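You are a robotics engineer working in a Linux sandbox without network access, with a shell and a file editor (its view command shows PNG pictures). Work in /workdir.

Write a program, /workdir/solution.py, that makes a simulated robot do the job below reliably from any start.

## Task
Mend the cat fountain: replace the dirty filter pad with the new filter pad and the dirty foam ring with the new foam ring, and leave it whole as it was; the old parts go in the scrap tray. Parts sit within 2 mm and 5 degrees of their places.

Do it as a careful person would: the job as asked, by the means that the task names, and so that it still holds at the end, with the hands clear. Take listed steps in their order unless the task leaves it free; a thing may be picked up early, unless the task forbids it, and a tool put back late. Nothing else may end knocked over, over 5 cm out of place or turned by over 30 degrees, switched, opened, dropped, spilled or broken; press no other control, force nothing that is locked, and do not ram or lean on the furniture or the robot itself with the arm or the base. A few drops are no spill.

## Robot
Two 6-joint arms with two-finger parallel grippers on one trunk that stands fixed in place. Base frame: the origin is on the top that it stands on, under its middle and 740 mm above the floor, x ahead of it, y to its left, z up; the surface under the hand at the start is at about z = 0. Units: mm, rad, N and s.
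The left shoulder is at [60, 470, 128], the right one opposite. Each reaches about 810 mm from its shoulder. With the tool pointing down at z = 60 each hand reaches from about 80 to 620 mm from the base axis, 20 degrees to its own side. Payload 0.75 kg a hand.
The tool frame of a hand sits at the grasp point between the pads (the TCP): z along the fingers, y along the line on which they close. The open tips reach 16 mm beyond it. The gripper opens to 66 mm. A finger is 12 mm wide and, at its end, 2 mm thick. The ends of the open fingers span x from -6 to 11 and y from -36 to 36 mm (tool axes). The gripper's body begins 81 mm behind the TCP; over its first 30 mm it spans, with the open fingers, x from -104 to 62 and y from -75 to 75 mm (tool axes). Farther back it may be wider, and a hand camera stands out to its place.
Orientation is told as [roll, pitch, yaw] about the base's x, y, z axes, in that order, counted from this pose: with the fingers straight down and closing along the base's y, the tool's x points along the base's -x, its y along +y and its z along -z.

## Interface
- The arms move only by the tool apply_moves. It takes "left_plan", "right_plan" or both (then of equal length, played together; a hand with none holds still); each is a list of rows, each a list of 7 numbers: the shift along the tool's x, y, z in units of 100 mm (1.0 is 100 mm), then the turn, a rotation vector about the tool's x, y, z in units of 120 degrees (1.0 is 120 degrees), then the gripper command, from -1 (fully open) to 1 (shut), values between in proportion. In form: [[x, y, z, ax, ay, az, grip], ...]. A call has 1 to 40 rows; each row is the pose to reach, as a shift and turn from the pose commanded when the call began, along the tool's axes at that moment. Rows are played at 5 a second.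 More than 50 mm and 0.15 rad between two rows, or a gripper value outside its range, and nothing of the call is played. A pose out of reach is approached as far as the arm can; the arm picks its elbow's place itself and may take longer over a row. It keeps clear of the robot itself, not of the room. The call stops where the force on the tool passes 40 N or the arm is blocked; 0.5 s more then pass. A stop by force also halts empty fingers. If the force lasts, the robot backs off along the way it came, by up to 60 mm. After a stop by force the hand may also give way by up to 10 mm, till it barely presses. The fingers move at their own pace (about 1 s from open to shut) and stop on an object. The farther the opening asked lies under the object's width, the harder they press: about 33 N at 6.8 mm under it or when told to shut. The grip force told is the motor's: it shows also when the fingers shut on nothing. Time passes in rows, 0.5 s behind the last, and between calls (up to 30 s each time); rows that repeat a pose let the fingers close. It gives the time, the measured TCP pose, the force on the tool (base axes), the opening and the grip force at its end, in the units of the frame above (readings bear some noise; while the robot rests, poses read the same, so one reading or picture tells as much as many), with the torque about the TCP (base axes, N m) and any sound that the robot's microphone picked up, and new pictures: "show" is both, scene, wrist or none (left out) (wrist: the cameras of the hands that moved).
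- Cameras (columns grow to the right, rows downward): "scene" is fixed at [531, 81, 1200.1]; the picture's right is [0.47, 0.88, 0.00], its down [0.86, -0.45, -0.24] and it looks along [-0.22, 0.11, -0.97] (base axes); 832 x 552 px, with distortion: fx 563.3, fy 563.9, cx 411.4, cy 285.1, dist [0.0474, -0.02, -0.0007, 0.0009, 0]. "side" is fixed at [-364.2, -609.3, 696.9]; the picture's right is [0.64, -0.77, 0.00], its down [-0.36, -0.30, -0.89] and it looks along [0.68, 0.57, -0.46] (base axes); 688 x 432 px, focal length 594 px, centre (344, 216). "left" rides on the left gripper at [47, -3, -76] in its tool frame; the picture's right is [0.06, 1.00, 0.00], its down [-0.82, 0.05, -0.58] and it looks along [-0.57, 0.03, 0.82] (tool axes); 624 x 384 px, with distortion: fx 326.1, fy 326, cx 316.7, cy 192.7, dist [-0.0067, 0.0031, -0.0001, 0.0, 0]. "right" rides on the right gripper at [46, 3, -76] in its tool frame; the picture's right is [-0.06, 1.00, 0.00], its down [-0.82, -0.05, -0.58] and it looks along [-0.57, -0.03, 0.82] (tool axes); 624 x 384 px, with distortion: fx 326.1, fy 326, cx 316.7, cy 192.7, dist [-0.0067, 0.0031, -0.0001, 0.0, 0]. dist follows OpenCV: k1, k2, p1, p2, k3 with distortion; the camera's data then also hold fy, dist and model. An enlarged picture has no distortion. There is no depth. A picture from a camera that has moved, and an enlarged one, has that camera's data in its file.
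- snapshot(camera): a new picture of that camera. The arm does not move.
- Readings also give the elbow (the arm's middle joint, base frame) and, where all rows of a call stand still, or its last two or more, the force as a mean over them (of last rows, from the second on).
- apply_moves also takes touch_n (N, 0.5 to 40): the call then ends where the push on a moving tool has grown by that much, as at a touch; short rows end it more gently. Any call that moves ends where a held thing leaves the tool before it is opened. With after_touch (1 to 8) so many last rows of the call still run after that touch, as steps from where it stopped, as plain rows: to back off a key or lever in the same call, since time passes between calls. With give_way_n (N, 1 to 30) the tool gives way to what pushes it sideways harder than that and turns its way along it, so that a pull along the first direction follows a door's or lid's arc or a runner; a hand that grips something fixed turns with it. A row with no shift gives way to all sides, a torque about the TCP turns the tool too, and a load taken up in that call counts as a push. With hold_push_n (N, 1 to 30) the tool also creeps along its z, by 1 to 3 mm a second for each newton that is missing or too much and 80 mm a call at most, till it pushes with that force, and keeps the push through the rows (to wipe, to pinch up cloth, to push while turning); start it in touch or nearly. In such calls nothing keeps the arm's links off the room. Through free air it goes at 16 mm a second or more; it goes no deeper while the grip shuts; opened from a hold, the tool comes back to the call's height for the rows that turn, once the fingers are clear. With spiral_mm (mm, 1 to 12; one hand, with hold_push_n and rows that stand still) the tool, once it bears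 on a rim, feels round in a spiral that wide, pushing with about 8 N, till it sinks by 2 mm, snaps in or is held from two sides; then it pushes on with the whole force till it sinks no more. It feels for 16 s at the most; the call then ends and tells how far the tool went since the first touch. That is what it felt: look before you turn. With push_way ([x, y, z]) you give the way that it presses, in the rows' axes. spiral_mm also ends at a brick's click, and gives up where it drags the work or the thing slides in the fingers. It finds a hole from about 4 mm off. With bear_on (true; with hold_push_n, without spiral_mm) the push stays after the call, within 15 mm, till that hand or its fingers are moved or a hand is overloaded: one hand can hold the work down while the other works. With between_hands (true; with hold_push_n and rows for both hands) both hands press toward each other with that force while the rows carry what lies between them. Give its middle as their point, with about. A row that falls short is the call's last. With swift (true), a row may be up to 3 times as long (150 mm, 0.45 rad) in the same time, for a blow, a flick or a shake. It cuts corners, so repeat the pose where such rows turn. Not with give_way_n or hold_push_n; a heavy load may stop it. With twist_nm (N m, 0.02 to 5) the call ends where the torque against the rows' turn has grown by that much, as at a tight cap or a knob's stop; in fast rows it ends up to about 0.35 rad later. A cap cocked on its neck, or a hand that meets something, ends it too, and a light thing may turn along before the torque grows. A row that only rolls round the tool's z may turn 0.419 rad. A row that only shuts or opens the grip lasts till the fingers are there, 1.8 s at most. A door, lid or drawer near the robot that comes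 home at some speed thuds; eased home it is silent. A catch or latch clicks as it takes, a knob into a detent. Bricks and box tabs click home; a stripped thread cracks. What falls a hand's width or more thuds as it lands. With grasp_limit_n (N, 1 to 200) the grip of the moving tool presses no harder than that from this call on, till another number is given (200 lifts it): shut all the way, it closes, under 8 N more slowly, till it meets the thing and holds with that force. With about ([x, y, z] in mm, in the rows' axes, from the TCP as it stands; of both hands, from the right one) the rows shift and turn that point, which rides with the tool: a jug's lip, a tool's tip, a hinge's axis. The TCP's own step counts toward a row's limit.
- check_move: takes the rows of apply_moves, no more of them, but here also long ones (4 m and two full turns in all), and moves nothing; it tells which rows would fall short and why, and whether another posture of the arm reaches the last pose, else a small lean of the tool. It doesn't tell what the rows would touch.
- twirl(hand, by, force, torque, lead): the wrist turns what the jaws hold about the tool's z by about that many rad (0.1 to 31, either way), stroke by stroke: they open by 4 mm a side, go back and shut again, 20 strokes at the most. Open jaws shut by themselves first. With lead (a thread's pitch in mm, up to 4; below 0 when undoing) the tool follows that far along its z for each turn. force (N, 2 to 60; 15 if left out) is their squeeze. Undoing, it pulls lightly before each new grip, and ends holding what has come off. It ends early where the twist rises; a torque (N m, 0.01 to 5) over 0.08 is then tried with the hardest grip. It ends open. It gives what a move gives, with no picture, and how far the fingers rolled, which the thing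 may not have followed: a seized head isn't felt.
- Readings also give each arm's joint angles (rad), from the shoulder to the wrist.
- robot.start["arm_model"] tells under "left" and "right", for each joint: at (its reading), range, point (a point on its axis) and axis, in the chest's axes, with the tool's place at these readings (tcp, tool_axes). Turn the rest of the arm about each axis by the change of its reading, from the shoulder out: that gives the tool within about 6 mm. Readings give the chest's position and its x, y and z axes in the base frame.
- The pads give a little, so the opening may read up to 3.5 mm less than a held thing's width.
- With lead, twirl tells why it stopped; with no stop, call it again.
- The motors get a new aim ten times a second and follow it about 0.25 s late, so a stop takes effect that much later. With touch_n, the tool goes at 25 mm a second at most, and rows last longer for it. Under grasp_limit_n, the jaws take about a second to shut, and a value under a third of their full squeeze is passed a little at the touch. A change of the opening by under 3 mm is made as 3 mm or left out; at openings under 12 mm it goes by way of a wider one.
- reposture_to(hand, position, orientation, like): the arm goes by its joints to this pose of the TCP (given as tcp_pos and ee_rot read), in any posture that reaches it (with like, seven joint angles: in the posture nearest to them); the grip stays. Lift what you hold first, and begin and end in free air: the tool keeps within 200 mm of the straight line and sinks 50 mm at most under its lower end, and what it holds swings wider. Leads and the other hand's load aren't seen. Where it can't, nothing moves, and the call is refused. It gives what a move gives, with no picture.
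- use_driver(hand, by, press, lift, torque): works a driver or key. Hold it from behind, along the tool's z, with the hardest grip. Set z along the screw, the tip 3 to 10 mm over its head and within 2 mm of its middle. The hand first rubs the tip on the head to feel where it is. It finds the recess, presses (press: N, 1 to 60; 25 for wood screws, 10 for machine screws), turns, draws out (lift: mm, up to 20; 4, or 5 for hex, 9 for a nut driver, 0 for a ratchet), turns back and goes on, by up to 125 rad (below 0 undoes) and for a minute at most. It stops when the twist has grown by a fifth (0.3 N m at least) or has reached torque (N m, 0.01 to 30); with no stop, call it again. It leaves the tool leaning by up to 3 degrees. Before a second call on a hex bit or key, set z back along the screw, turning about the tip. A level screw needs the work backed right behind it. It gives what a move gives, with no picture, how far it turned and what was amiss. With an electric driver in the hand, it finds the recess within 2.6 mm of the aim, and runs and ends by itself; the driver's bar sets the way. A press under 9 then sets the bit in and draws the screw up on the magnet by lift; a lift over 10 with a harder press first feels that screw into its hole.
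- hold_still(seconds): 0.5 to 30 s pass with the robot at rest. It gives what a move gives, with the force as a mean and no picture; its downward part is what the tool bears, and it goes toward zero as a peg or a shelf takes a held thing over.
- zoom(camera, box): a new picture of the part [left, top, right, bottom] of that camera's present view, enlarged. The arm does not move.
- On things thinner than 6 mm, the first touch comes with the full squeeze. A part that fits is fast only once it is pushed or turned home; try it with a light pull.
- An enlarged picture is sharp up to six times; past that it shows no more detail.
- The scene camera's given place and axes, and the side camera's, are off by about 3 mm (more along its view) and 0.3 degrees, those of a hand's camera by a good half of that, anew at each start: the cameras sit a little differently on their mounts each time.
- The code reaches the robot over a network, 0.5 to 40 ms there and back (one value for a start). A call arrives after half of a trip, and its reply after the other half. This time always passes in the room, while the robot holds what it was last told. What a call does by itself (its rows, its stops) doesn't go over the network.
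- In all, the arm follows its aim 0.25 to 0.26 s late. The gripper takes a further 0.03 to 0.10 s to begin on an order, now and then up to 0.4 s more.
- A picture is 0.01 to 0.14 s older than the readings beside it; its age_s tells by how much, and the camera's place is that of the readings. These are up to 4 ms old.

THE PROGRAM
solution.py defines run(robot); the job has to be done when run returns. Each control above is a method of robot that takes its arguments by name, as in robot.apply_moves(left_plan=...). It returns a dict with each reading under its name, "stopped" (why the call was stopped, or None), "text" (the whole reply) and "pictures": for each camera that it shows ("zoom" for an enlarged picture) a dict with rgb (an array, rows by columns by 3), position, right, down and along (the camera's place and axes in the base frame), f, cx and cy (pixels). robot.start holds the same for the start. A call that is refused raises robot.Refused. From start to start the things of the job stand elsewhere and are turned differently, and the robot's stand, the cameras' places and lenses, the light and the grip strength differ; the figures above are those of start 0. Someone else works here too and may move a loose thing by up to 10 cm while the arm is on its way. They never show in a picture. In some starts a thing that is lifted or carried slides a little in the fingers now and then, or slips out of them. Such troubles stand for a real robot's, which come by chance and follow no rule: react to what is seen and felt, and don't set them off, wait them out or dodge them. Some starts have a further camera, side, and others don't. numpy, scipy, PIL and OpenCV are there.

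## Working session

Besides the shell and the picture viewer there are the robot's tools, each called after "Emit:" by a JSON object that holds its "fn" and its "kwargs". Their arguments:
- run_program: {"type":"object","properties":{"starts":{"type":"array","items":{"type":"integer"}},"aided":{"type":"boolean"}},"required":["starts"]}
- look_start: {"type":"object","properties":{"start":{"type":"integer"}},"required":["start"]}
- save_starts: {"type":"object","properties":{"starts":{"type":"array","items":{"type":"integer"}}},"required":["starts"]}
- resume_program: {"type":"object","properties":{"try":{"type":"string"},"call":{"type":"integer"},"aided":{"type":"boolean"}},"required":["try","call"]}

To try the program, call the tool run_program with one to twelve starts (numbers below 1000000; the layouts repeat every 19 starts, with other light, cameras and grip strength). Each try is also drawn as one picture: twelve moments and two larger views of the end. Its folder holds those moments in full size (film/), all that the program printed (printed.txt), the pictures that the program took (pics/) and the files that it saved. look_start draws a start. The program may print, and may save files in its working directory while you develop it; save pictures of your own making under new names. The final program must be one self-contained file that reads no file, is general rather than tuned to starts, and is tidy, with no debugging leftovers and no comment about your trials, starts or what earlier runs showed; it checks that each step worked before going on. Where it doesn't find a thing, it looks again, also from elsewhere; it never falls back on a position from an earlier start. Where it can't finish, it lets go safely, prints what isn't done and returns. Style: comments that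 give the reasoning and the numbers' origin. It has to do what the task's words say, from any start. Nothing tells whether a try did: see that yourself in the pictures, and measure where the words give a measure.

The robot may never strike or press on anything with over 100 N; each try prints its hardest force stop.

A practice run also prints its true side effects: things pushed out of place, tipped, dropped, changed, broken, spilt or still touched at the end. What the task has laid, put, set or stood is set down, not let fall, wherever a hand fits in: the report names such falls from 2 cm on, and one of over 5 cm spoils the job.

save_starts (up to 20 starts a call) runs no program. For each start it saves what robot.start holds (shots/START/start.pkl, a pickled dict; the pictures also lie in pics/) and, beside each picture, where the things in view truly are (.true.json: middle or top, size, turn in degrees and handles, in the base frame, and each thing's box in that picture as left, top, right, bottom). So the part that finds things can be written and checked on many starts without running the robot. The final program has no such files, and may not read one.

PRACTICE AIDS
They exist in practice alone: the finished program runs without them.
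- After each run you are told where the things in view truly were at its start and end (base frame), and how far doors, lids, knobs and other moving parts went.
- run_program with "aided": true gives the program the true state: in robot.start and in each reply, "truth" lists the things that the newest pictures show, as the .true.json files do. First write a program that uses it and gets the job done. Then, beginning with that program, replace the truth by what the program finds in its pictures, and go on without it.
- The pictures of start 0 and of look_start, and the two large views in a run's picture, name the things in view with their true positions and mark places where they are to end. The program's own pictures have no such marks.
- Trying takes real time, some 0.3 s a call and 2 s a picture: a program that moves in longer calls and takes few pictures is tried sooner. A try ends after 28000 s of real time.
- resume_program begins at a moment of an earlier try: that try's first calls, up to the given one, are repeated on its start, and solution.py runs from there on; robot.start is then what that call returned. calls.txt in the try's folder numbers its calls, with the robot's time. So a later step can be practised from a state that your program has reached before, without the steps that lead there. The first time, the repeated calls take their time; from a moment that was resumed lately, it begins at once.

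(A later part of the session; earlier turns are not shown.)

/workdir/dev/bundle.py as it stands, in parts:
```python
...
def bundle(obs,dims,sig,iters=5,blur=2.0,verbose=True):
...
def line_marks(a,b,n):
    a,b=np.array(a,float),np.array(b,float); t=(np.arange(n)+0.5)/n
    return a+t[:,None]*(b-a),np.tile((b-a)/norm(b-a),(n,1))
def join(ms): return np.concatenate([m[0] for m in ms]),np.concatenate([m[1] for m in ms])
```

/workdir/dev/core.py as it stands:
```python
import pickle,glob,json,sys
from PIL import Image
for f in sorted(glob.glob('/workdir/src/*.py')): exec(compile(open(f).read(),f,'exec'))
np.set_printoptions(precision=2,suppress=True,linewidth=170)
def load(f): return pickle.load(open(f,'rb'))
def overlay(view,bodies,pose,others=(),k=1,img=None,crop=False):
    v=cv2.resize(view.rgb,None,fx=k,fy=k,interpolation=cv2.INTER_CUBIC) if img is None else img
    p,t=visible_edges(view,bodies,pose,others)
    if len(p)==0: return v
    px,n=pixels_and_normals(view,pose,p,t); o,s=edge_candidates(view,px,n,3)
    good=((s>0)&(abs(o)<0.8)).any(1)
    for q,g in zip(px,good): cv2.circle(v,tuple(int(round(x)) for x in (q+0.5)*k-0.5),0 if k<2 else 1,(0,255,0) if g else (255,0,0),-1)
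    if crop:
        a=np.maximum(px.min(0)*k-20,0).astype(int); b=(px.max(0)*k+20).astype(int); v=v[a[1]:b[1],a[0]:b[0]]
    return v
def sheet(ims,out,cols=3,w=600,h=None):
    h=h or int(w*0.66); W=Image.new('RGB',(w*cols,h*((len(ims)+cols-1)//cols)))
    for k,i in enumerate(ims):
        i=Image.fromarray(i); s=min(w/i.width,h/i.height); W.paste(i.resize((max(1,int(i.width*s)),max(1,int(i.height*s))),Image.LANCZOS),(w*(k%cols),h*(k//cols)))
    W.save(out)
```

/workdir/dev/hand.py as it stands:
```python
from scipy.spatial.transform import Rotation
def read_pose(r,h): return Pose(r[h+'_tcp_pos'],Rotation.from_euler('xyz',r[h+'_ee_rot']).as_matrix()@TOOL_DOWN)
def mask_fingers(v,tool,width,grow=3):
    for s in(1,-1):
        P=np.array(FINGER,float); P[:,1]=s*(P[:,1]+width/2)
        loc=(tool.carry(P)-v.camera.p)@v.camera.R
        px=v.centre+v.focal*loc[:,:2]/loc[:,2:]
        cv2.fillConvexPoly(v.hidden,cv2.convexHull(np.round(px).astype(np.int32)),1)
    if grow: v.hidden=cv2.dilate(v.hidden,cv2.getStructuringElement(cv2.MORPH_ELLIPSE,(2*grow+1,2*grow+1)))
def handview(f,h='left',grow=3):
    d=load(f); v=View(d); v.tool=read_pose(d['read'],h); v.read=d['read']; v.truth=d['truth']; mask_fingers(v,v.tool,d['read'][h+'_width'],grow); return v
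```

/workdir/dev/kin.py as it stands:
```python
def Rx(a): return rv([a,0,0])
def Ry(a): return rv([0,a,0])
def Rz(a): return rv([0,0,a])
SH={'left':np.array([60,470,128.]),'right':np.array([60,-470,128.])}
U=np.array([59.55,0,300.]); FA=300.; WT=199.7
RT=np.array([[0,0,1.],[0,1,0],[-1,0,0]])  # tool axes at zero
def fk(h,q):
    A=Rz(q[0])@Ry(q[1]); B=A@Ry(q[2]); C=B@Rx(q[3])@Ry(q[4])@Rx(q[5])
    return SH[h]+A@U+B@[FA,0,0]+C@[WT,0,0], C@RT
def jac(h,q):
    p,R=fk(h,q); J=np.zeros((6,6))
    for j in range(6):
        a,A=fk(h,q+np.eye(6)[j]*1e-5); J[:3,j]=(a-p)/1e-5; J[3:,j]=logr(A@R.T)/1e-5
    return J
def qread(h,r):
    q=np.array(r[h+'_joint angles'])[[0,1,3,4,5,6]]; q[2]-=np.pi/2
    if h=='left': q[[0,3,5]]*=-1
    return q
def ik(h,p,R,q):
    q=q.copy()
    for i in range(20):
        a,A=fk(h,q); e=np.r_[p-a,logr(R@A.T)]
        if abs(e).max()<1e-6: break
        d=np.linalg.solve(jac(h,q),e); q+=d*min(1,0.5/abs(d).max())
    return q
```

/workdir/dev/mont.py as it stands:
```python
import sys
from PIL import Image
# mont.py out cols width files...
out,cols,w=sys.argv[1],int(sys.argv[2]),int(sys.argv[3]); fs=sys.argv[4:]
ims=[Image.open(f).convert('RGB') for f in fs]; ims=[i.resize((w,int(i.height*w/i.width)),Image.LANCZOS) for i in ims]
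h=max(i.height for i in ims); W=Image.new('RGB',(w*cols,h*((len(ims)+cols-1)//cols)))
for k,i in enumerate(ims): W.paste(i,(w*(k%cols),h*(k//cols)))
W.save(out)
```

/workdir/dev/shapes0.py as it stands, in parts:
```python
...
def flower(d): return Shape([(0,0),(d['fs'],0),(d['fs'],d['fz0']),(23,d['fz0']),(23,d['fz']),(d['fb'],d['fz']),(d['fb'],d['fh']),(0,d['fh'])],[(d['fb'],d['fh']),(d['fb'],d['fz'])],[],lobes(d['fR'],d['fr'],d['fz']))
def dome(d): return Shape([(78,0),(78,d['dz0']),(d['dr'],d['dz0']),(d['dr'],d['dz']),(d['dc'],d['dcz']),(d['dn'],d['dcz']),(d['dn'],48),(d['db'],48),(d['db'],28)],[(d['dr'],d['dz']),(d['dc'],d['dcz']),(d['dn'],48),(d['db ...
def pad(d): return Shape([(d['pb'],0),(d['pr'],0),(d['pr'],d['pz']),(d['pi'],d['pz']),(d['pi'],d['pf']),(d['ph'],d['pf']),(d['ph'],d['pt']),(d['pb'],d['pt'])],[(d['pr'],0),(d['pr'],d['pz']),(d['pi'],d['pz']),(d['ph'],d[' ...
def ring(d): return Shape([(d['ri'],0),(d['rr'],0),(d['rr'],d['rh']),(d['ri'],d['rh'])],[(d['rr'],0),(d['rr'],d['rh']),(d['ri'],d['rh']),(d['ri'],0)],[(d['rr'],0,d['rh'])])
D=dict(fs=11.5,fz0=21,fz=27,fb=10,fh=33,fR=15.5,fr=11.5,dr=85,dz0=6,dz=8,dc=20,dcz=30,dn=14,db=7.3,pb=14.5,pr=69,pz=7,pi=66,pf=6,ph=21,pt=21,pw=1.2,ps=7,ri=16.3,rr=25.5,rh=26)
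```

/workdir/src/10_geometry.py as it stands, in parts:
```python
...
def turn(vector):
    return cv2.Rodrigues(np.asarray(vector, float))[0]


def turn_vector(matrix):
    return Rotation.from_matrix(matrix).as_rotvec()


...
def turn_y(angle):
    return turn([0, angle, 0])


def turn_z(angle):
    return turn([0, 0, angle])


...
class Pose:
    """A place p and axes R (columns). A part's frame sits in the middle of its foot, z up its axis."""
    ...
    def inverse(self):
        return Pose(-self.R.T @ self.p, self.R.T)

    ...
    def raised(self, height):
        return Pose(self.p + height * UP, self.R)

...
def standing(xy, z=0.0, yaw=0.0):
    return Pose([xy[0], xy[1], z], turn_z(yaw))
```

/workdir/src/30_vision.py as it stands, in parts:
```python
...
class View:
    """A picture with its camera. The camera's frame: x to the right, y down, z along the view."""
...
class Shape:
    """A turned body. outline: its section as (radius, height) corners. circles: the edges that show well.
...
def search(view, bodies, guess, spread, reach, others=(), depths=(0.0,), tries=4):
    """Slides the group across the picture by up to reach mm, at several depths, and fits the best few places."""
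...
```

View /tmp/m.png

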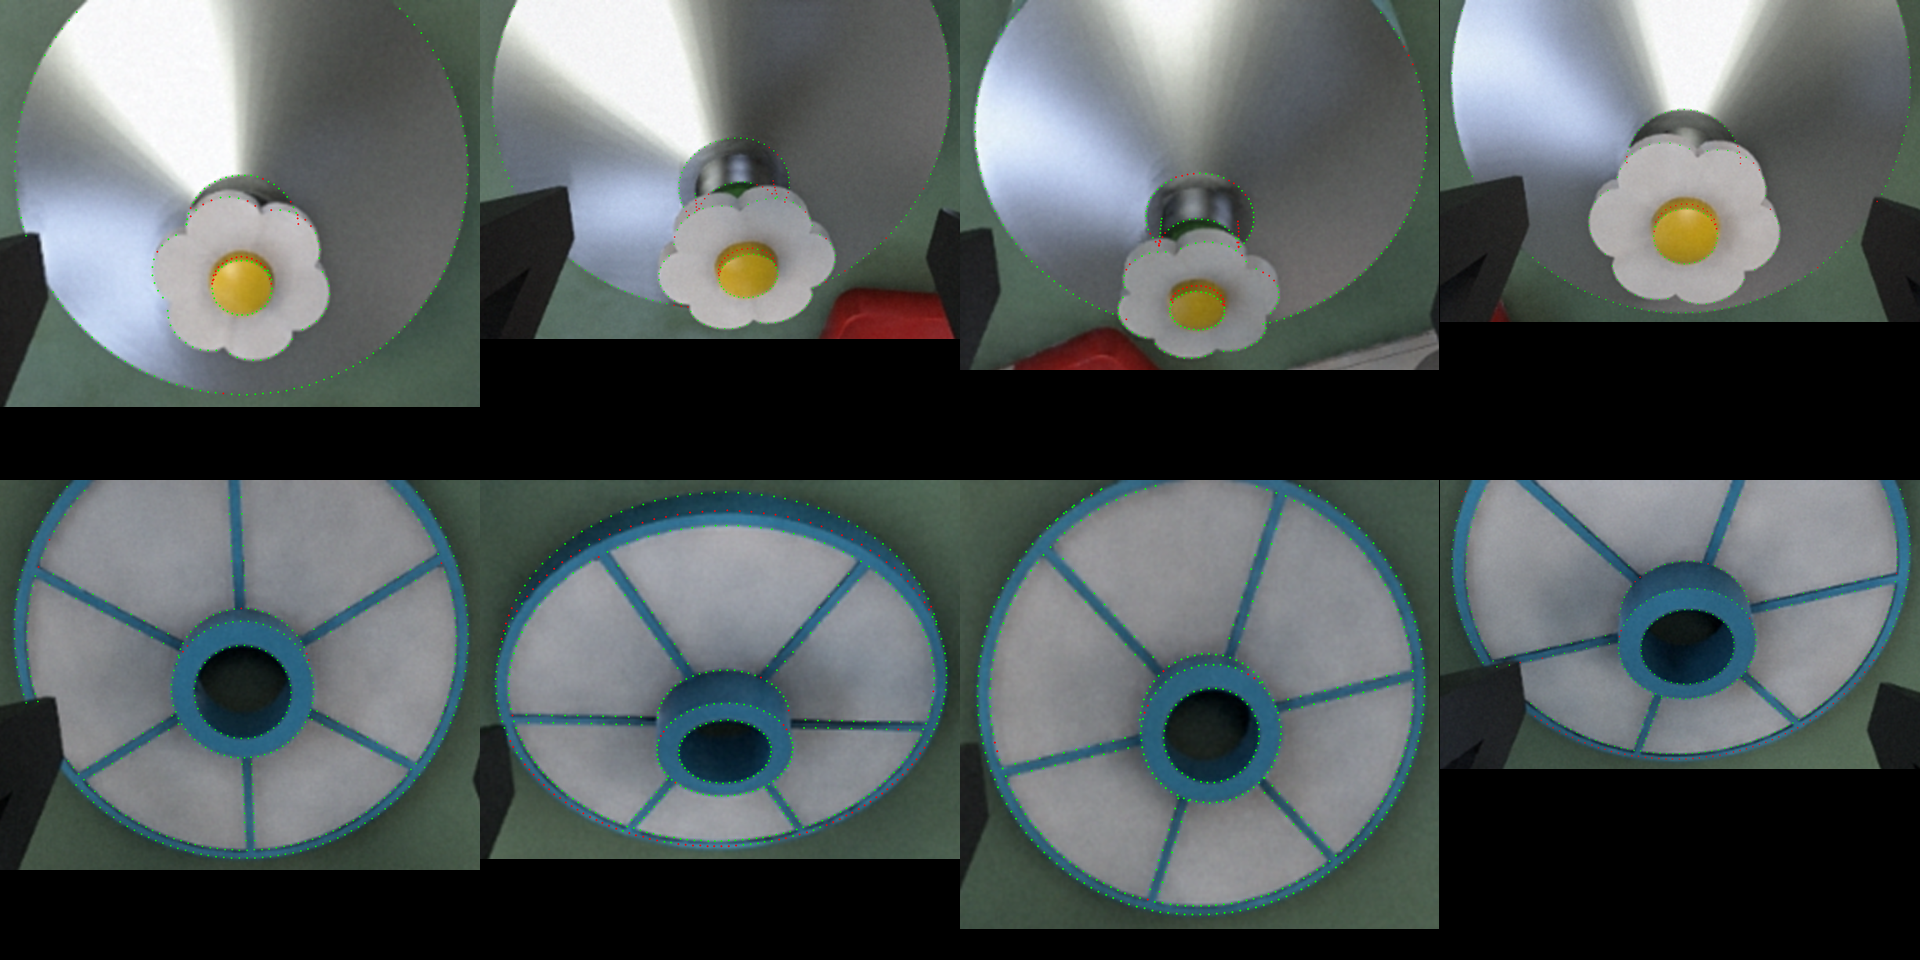

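```bash
cd /workdir && cat > /tmp/a.py <<'E'
exec(open('dev/core.py').read()); exec(open('dev/hand.py').read()); exec(open('dev/bundle.py').read()); exec(open('dev/shapes0.py').read())
I=Pose([0,0,0])
mk={'stee':lambda d:[(dome(d),I),(flower(d),I.raised(48))],'filt':lambda d:[(pad(d),I)],'foam':lambda d:[(ring(d),I)]}
F=load('/tmp/fits0.pkl'); D=load('/tmp/D.pkl')
D.update(fR=14,fr=13,fz=27,fb=9,fh=29.7,dc=20,dcz=30.5,dn=14,ph=20.9,pt=20.5)
nm={'stee':('steel dome',74),'filt':('filter pad',0),'foam':('foam ring',0)}
out=[]
for s,f,k,p,R,sh in F:
    v=handview(f); g=Pose(p,R)
    if sh<.6:
        g=Pose(p,turn_y(-0.1)@turn_z(g.yaw)); se=search(v,mk[k](D),g,[20,20,20,.1,.1,.2],30,depths=(-8,0,8)); g=se.pose
    se=fit(v,mk[k](D),g,[30,30,30,.2,.2,.3],blur=2)
    if se.share<.75: print(s,f,se.share)
    T={t['name']:t for f in glob.glob(f'shots/{s}/pics/*.true.json') for t in json.load(open(f))['things']}[nm[k][0]]
    C=v.camera; B=np.kron(np.eye(2),C.R)
    rel=C.inverse()*se.pose
    out.append(dict(s=s,k=k,rel=(rel.p,rel.R),W=B.T@se.weight@B,share=se.share,read=v.read,cam=(C.p,C.R),true=(T['centre'][:2],nm[k][1],T['yaw'])))
pickle.dump(out,open('dev/sightings009.pkl','wb'))
E
python3 /tmp/a.py
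cat > /tmp/b.py <<'E'
exec(open('dev/core.py').read()); exec(open('dev/hand.py').read())
from scipy.optimize import least_squares
Rx,Ry,Rz,logr,rv=turn_x,turn_y,turn_z,turn_vector,turn
exec(open('dev/kin.py').read())
O=load('dev/sightings009.pkl')
def chain(q,dl=np.zeros(4)):
    A=Rz(q[0])@Ry(q[1]); B=A@Ry(q[2]); C1=B@Rx(q[3]); C2=C1@Ry(q[4]); C=C2@Rx(q[5])
    e=A@(U+[dl[0],0,dl[1]]); w=e+B@[FA+dl[2],0,0]; t=w+C@[WT+dl[3],0,0]
    ax=[UP,A[:,1],A[:,1],B[:,0],C1[:,1],C[:,0]]; pts=[0*e,0*e,e,w,w,w]
    return t,C@RT,ax,pts,e,w,C
def torques(q):
    t,R,ax,pts,e,w,C=chain(q)
    ms=[(1,0.8,0.6*e),(2,0.8,(e+w)/2),(5,0.9,w+C@[80,0,0])]
    return np.array([sum(m*9.81e-3*np.cross(p-pts[j],-UP)@ax[j] for l,m,p in ms if l>=j) for j in range(6)])
for o in O:
    tool=read_pose(o['read'],'left'); o['q']=ik('left',tool.p,tool.R,qread('left',o['read'])); o['mount']=tool.inverse()*Pose(*o['cam']); o['tau']=torques(o['q'])
    ev,V=np.linalg.eigh(o['W']); o['L']=(V*np.sqrt(np.maximum(ev,0))).T
print(np.array([o['tau'] for o in O]).min(0),np.array([o['tau'] for o in O]).max(0))
d=math.pi/180
blocks={'off':[3*d]*6,'sag':[1e-6,.5*d,.5*d,2*d,2*d,1e-6],'mount':[2,2,2,.5*d,.5*d,.5*d],'len':[2]*4,'base':[2,2,2,.5*d,.5*d,1e-6],'gain':[.01]*6,'play':[.3*d]*6,'sin':[.5*d]*12}
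def run(s,use,show=False):
    oo=[o for o in O if o['s']==s and o['share']>.75]; ks=['stee','filt','foam']
    sig=np.concatenate([blocks[b] for b in use]+[[.3,.3,1]]*3)
    def split(x):
        P={b:np.zeros(len(blocks[b])) for b in blocks}; i=0
        for b in use: P[b]=x[i:i+len(blocks[b])]; i+=len(blocks[b])
        return P,x[i:].reshape(3,3)
    def errs(x):
        P,ob=split(x*sig); E=[]
        for o in oo:
            q=o['q']+P['off']+P['sag']*o['tau']+P['gain']*o['q']+P['play']*np.tanh(o['tau']/0.03)+P['sin'][:6]*np.sin(o['q'])+P['sin'][6:]*np.cos(o['q'])
            t,R=chain(q,P['len'])[:2]
            cam=Pose(SH['left']+P['base'][:3],turn(P['base'][3:]))*Pose(t,R)*o['mount']*Pose(P['mount'][:3],turn(P['mount'][3:]))
            b=ob[ks.index(o['k'])]; obj=standing(np.array(o['true'][0])+b[:2],o['true'][1],o['true'][2]*d+b[2])
            pr=cam.inverse()*obj; rel=Pose(*o['rel'])
            w=turn_vector(rel.R@pr.R.T)
            if o['k']=='foam': w=np.cross(pr.R[:,2],rel.R[:,2])
            E.append(np.r_[rel.p-pr.p,w])
        return np.array(E)
    def res(x): return np.concatenate([o['L']@e for o,e in zip(oo,errs(x))]+[x])
    r=least_squares(res,np.zeros(len(sig))); E=errs(r.x); P,ob=split(r.x*sig)
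    print(s,use,'cost',round(2*r.cost),'n',len(oo),'rms',np.sqrt((E**2).mean(0))*[1,1,1,1/d,1/d,1/d])
    if show:
        for b in use: print('    ',b,P[b]/(d if b in('off','sag','play','sin') else 1) if b not in('mount','base') else P[b]*[1,1,1,1/d,1/d,1/d])
        print('    ob',ob.ravel())
    return E
for s in(1,2,8):
    run(s,['off','mount']); run(s,['off','mount','sag'],True); run(s,['off','mount','sag','len','base'],True); run(s,['off','mount','sag','play'],True); run(s,['off','mount','sag','gain']); run(s,['off','mount','sag','sin'])
E
python3 /tmp/b.py
```

```text
8 runs/009_start8/c20_filt.pkl 0.6704545454545454
8 runs/009_start8/c21_filt.pkl 0.7061611374407583
[ 0.   -0.86  3.28 -0.26 -0.07 -0.  ] [0.   5.91 4.08 0.3  0.27 0.  ]
1 ['off', 'mount'] cost 169 n 28 rms [0.22 0.23 0.39 0.3  0.15 0.11]
1 ['off', 'mount', 'sag'] cost 120 n 28 rms [0.14 0.2  0.4  0.31 0.12 0.1 ]
     off [-0.56 -0.11  0.12  1.07 -0.05  0.86]
     mount [-1.4  -0.76  2.79  0.06 -0.14 -0.08]
     sag [ 0.    0.   -0.04  0.63  0.4   0.  ]
    ob [ 0.11 -0.04  0.    1.35 -0.47 -0.    0.22  0.46  0.  ]
1 ['off', 'mount', 'sag', 'len', 'base'] cost 52 n 28 rms [0.07 0.21 0.37 0.29 0.08 0.1 ]
     off [-0.31 -0.04 -0.17  1.08  0.15  0.98]
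     mount [-1.27  0.54  1.02  0.05 -0.18 -0.01]
     sag [-0.   -0.   -0.02  0.04  0.04  0.  ]
     len [-0.06 -0.35  0.31  0.42]
     base [-1.54 -0.5  -1.99 -0.04  0.11 -0.  ]
    ob [ 0.15 -0.09  0.    0.13 -0.14 -0.   -0.25  0.24  0.  ]
1 ['off', 'mount', 'sag', 'play'] cost 119 n 28 rms [0.14 0.2  0.39 0.31 0.12 0.11]
     off [-0.56 -0.11  0.15  1.07 -0.05  0.86]
     mount [-1.4  -0.74  2.79  0.06 -0.14 -0.08]
     sag [ 0.    0.   -0.05  0.59  0.47 -0.  ]
     play [-0.   -0.01  0.    0.   -0.01 -0.  ]
    ob [ 0.11 -0.04  0.    1.35 -0.47 -0.    0.23  0.45  0.  ]
1 ['off', 'mount', 'sag', 'gain'] cost 94 n 28 rms [0.09 0.21 0.38 0.31 0.11 0.1 ]
1 ['off', 'mount', 'sag', 'sin'] cost 84 n 28 rms [0.09 0.2  0.37 0.3  0.11 0.12]
2 ['off', 'mount'] cost 285 n 28 rms [0.16 0.21 0.51 0.19 0.09 0.08]
2 ['off', 'mount', 'sag'] cost 197 n 28 rms [0.13 0.2  0.48 0.22 0.12 0.11]
     off [-0.1   0.47  0.05  0.66  0.29  0.1 ]
     mount [-0.06  0.89  1.52  0.08  0.06  0.07]
     sag [ 0.   -0.05 -0.05  0.    0.39 -0.  ]
    ob [-1.38 -0.74 -0.   -0.93  1.54  0.   -0.86  1.06  0.  ]
2 ['off', 'mount', 'sag', 'len', 'base'] cost 64 n 28 rms [0.1  0.11 0.28 0.17 0.08 0.07]
     off [-0.23  0.02  0.34  0.67  0.25 -0.03]
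     mount [0.06 1.33 0.57 0.08 0.02 0.08]
     sag [ 0.    0.01 -0.01  0.11  0.03  0.  ]
     len [ 0.05  0.38  0.57 -0.21]
     base [ 2.54 -0.76 -0.99 -0.07 -0.16  0.  ]
    ob [-0.1  -0.24 -0.    0.14 -0.15  0.   -0.09  0.4   0.  ]
2 ['off', 'mount', 'sag', 'play'] cost 191 n 28 rms [0.13 0.2  0.48 0.23 0.11 0.11]
     off [-0.08  0.52  0.1   0.64  0.26  0.1 ]
     mount [-0.18  0.99  1.44  0.1   0.09  0.06]
     sag [ 0.   -0.04 -0.06 -0.1   0.5  -0.  ]
     play [ 0.   -0.06  0.   -0.   -0.01  0.  ]
    ob [-1.34 -0.81 -0.   -0.87  1.51  0.   -0.81  1.04  0.  ]
2 ['off', 'mount', 'sag', 'gain'] cost 123 n 28 rms [0.13 0.16 0.46 0.22 0.11 0.1 ]
2 ['off', 'mount', 'sag', 'sin'] cost 117 n 28 rms [0.12 0.16 0.46 0.22 0.11 0.08]
8 ['off', 'mount'] cost 1800 n 26 rms [0.41 0.73 1.89 0.44 0.3  0.22]
8 ['off', 'mount', 'sag'] cost 1290 n 26 rms [0.43 0.75 1.54 0.53 0.29 0.27]
     off [ 2.92  0.52  0.88 -5.08  3.53 -0.19]
     mount [ 0.58 -2.47  9.57  0.17 -0.25 -0.28]
     sag [ 0.   -0.18 -0.55  1.44  1.01 -0.  ]
    ob [-0.92 -3.27  0.03 -4.06  2.13  0.04  1.65 -0.76  0.  ]
8 ['off', 'mount', 'sag', 'len', 'base'] cost 133 n 26 rms [0.2  0.23 0.34 0.18 0.14 0.09]
     off [ 1.64  0.28 -0.45 -5.03  3.36  0.94]
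     mount [ 0.62  0.98  3.92  0.11 -0.08 -0.16]
     sag [-0.   -0.02 -0.06  0.44  0.23  0.  ]
     len [0.1  0.19 0.01 2.87]
     base [ 7.97  5.05 -0.89 -0.68  0.3  -0.  ]
    ob [-0.15  0.12 -0.01 -0.45 -0.22 -0.01  0.42 -0.02  0.  ]
8 ['off', 'mount', 'sag', 'play'] cost 1273 n 26 rms [0.42 0.73 1.5  0.53 0.28 0.27]
     off [ 2.93  0.49  0.82 -5.08  3.6  -0.17]
     mount [ 0.65 -2.72  9.82  0.15 -0.27 -0.28]
     sag [-0.   -0.17 -0.55  2.06  1.18  0.  ]
     play [-0.    0.    0.01 -0.06 -0.    0.  ]
    ob [-0.87 -3.28  0.03 -3.91  2.13  0.04  1.58 -0.77  0.  ]
8 ['off', 'mount', 'sag', 'gain'] cost 940 n 26 rms [0.31 0.51 1.12 0.48 0.29 0.26]
8 ['off', 'mount', 'sag', 'sin'] cost 894 n 26 rms [0.28 0.54 1.06 0.47 0.28 0.26]
```

```bash
cd /workdir && cat > /tmp/c.py <<'E'
s=open('/tmp/b.py').read().split('for s in(1,2,8):')[0]
exec(s)
blocks['len']=[10]*4; blocks['base']=[10,10,10,1*d,1*d,1e-6]; blocks['mount']=[5,5,5,.5*d,.5*d,.5*d]
for s in(1,2,8):
    run(s,['off','mount','base'],True);run(s,['off','mount','base','sag'],True);run(s,['off','mount','base','len'],True)
    for o in [o for o in O if o['s']==s][::3]:
        obj=standing(o['true'][0],o['true'][1],o['true'][2]*d); tool=obj*Pose(*o['rel']).inverse()*o['mount'].inverse(); rd=read_pose(o['read'],'left')
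        if s==8 and o['k']!='foam': print(o['k'],np.degrees(o['q']).round(0),tool.p-rd.p,np.degrees(turn_vector(tool.R@rd.R.T)))
E
python3 /tmp/c.py
```

```text
[ 0.   -0.86  3.28 -0.26 -0.07 -0.  ] [0.   5.91 4.08 0.3  0.27 0.  ]
1 ['off', 'mount', 'base'] cost 54 n 28 rms [0.07 0.21 0.37 0.3  0.08 0.09]
     off [-0.33 -0.02 -0.21  1.08  0.04  1.04]
     mount [-1.38  0.35  1.49  0.08 -0.13 -0.04]
     base [-1.49 -0.36 -2.04 -0.05  0.14 -0.  ]
    ob [ 0.17 -0.18  0.    0.11 -0.09 -0.   -0.28  0.27  0.  ]
1 ['off', 'mount', 'base', 'sag'] cost 52 n 28 rms [0.07 0.22 0.37 0.29 0.07 0.09]
     off [-0.33 -0.05 -0.12  1.08  0.08  1.03]
     mount [-1.37  0.66  1.11  0.09 -0.14 -0.04]
     base [-1.48 -0.41 -2.74 -0.03  0.15  0.  ]
     sag [-0.   -0.   -0.03 -0.13 -0.08 -0.  ]
    ob [ 0.18 -0.17  0.    0.11 -0.11 -0.   -0.28  0.28  0.  ]
1 ['off', 'mount', 'base', 'len'] cost 49 n 28 rms [0.07 0.21 0.37 0.3  0.08 0.1 ]
     off [-0.3  -0.08 -0.18  1.08  0.14  1.05]
     mount [-1.29  0.39  1.27  0.05 -0.16 -0.06]
     base [-1.61 -0.52 -2.08 -0.05  0.1   0.  ]
     len [ 0.15 -0.39  0.33  0.03]
    ob [ 0.16 -0.1   0.    0.1  -0.13 -0.   -0.25  0.23  0.  ]
2 ['off', 'mount', 'base'] cost 64 n 28 rms [0.1  0.11 0.27 0.19 0.08 0.08]
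     off [-0.23  0.09  0.27  0.67  0.2  -0.01]
     mount [0.08 1.76 0.07 0.1  0.01 0.09]
     base [ 2.68 -0.85 -1.12 -0.08 -0.14  0.  ]
    ob [-0.04 -0.09 -0.    0.15 -0.28  0.   -0.11  0.37  0.  ]
2 ['off', 'mount', 'base', 'sag'] cost 63 n 28 rms [0.1  0.11 0.28 0.18 0.08 0.07]
     off [-0.23  0.08  0.37  0.67  0.25 -0.05]
     mount [0.06 1.75 0.08 0.1  0.01 0.09]
     base [ 2.7  -0.89 -1.32 -0.06 -0.15 -0.  ]
     sag [-0.   -0.   -0.04  0.05  0.03 -0.  ]
    ob [-0.03 -0.09 -0.    0.15 -0.28  0.   -0.12  0.37  0.  ]
2 ['off', 'mount', 'base', 'len'] cost 63 n 28 rms [0.11 0.12 0.28 0.18 0.08 0.08]
     off [-0.23  0.12  0.24  0.67  0.23 -0.01]
     mount [0.11 1.53 0.32 0.09 0.   0.08]
     base [ 2.51 -0.8  -1.02 -0.07 -0.16  0.  ]
     len [-0.21  0.18  0.4  -0.14]
    ob [-0.1  -0.24 -0.    0.17 -0.15  0.   -0.07  0.39  0.  ]
8 ['off', 'mount', 'base'] cost 112 n 26 rms [0.2  0.24 0.4  0.18 0.14 0.1 ]
     off [ 1.58  0.19 -0.6  -5.04  3.31  0.99]
     mount [ 0.67  0.28  5.16  0.15 -0.08 -0.15]
     base [ 8.39  5.15 -1.92 -0.72  0.28 -0.  ]
    ob [-0.07  0.31 -0.01 -0.23 -0.41 -0.01  0.3   0.1   0.  ]
8 ['off', 'mount', 'base', 'sag'] cost 105 n 26 rms [0.19 0.23 0.32 0.18 0.14 0.09]
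     off [ 1.58  0.3  -0.46 -5.02  3.36  0.92]
     mount [ 0.64 -0.71  6.32  0.11 -0.09 -0.15]
     base [ 8.33  5.29 -0.57 -0.7   0.29 -0.  ]
     sag [ 0.   -0.02 -0.06  0.48  0.29 -0.  ]
    ob [-0.14  0.29 -0.01 -0.24 -0.29 -0.01  0.37 -0.    0.  ]
8 ['off', 'mount', 'base', 'len'] cost 110 n 26 rms [0.2  0.24 0.4  0.17 0.14 0.1 ]
     off [ 1.57  0.01 -0.42 -5.03  3.3   1.  ]
     mount [ 0.67  2.63  1.79  0.15 -0.09 -0.16]
     base [ 8.25  5.31 -1.76 -0.71  0.28  0.  ]
     len [0.94 0.11 0.29 4.42]
    ob [-0.16  0.24 -0.01 -0.2  -0.29 -0.01  0.35  0.05  0.  ]
stee [-65. -13.   7.   0.  96.   0.] [-2.27  7.84 -0.38] [-0.21  6.24  0.82]
stee [-60.  -8.  12.  -3.  88.  26.] [-3.51  5.6   1.31] [-0.8   6.18  1.47]
stee [-71.  -8.  14.   3.  83. -58.] [ 0.22 10.58 -0.88] [0.28 6.24 2.11]
stee [-56.  -9.  17.  -8.  79.  64.] [-3.95  3.73  2.86] [-1.21  5.98  1.32]
stee [-63. -12.   9.   2.  91.  43.] [-4.36  7.22 -1.1 ] [-0.33  6.17  1.1 ]
filt [ 20. -36.  56. -23.  53.  62.] [11.88 -7.68 -0.65] [-6.28  0.43  1.46]
filt [-16. -10.  40.  14.  55. -63.] [-1.04  5.31 -7.66] [-3.87  4.05  4.14]
filt [-29. -13.  46.  29.  54. -79.] [-3.76 14.71 -9.3 ] [-2.24  3.89  1.41]
```

```bash
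cd /workdir && cat > /tmp/a.py <<'E'
exec(open('dev/core.py').read()); exec(open('dev/hand.py').read()); exec(open('dev/bundle.py').read())
I=Pose([0,0,0])
class Marks(Shape):
    def __init__(s,m): Shape.__init__(s,[(0,0),(0,1)],[],[],m)
def fingers(d,w):
    ms=[]
    for s in(1,-1):
        f=lambda x,y,z:(x,s*(y+w/2),z)
        ms+=[line_marks(f(d['x0'],d['y0'],15),f(d['x1'],d['y1'],-20),20),line_marks(f(-1,d['yt'],16),f(7,d['yt'],16),6),line_marks(f(d['x2'],4.5,15.3),f(d['x3'],18,-19),20)]
    return [(Marks(join(ms)),I)]
d=dict(x0=-2,y0=.2,x1=-14,y1=3.4,yt=.15,x2=7.8,x3=15.2)
obs=[]
for s in range(19):
    st=load(f'shots/{s}/start.pkl')
    for h in('left','right'):
        v=View(st['pictures'][h]); tool=read_pose(st,h); v.camera=tool.inverse()*v.camera; w=st[h+'_width']
        mk=lambda d,w=w:fingers(d,66)
        se=search(v,mk(d),I,[3,3,3,.004,.004,.004],5,depths=(-4,-2,0,2,4))
        obs.append(dict(view=v,make=mk,pose=se.pose,spread=[3,3,3,.004,.004,.004]))
d=bundle(obs,d,dict(x0=1,x1=1,yt=.5,x2=1,x3=1),iters=4,blur=2)
P=np.array([o['pose'].p for o in obs]); print(P.mean(0),P.std(0)); print(np.c_[P[::2],P[1::2],[o['seen'].share for o in obs[::2]],[o['seen'].share for o in obs[1::2]]])
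ims=[overlay(o['view'],o['make'](d),o['pose'],k=2) for o in obs[2:6]]
sheet(ims,'/tmp/m.png',2,900,560)
E
python3 /tmp/a.py
```

```text
0 share 0.992 min 0.95
1 share 0.993 min 0.96
2 share 0.993 min 0.96
3 share 0.992 min 0.96
{'x0': (-1.99, 0.37), 'x1': (-13.98, 0.36), 'yt': (0.14, 0.16), 'x2': (7.85, 0.37), 'x3': (15.13, 0.37)}
[0.07 0.04 0.04] [1.26 1.12 1.58]
[[-1.55  0.14  2.96  1.09  1.4   0.7   0.99  1.  ]
 [ 0.37  1.19 -1.08 -0.2  -0.17 -0.09  1.    0.97]
 [ 0.98 -0.21  0.71 -2.08 -0.06  3.11  1.    0.98]
 [-0.51  0.86  0.79  0.15 -0.09  1.31  1.    0.96]
 [ 1.36 -2.14 -0.9  -0.5  -1.77  1.45  1.    0.98]
 [ 0.64 -1.51  0.86 -3.52 -0.63  1.72  0.98  1.  ]
 [-1.57  0.59 -0.15 -0.7   1.24  1.63  1.    0.98]
 [-0.94  2.03 -0.73  0.66 -0.7  -0.76  1.    1.  ]
 [ 2.2  -0.55 -3.59 -0.51  0.77 -2.24  1.    0.98]
 [-1.35  1.27  0.63  0.82  1.52 -1.1   0.99  0.99]
 [ 0.55  1.64 -2.26  0.51  0.66  0.06  1.    1.  ]
 [-0.05  1.47  0.33 -0.31 -1.02  3.    1.    1.  ]
 [-0.08 -1.11  1.41  1.77 -0.2   1.17  1.    0.99]
 [ 1.33 -0.59 -2.44  2.27 -0.05 -1.23  1.    0.98]
 [ 1.07 -1.26 -2.31 -0.13 -1.15  0.39  1.    1.  ]
 [-0.03  0.35  0.9  -1.47  1.62  1.58  0.99  1.  ]
 [ 1.69 -0.92  0.41  1.72  0.69 -1.1   0.99  0.99]
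 [ 0.32 -1.51 -1.26 -1.7  -0.26  0.53  1.    0.99]
 [ 1.18 -1.4  -1.15 -0.76  1.59 -1.89  1.    0.99]]
```

View /tmp/m.png

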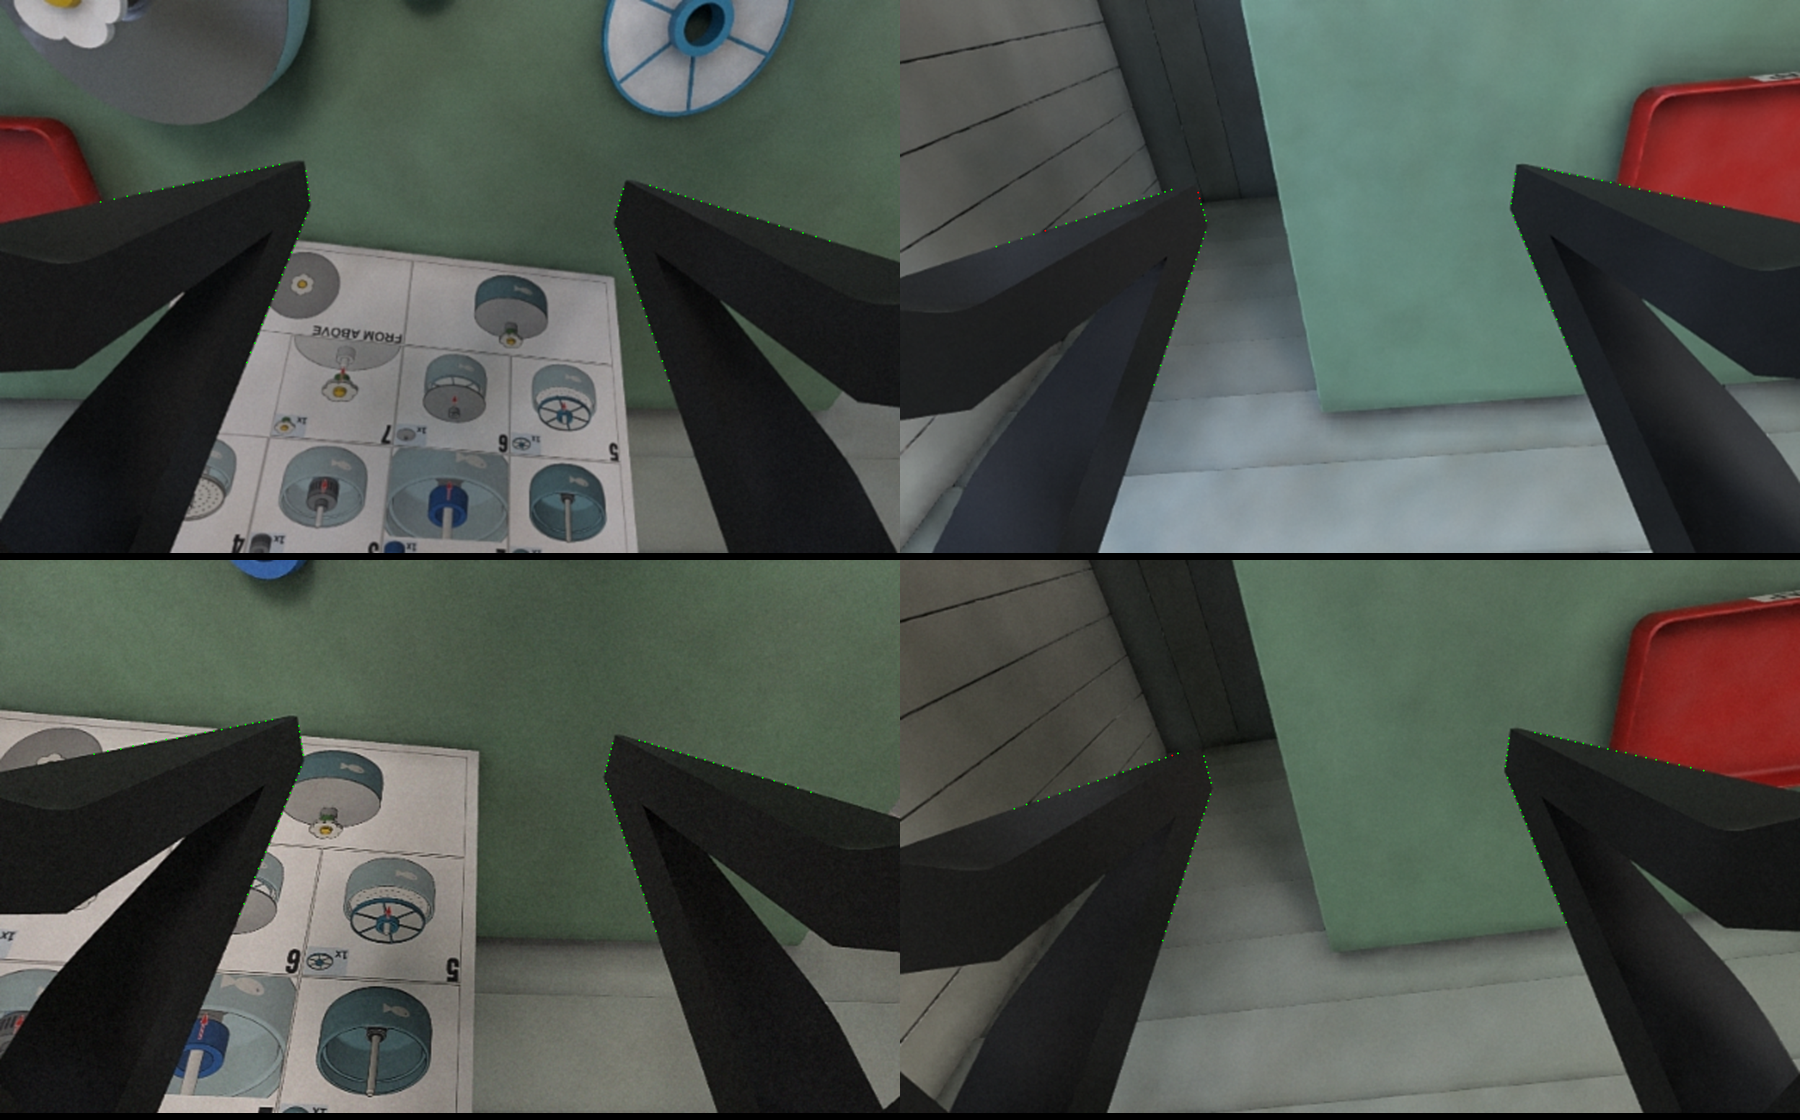

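```bash
cd /workdir && python3 dev/mont.py /tmp/m.png 3 624 runs/007_start1/{v1_lz,v2_lz,v3_lz,v4_lz,v3_r,v4_r,dome_upr,holder_upr,flower_upr}.png runs/008_start1/{v5_lz,v5_r,cage_upr}.png
```

```text
(no output)
```

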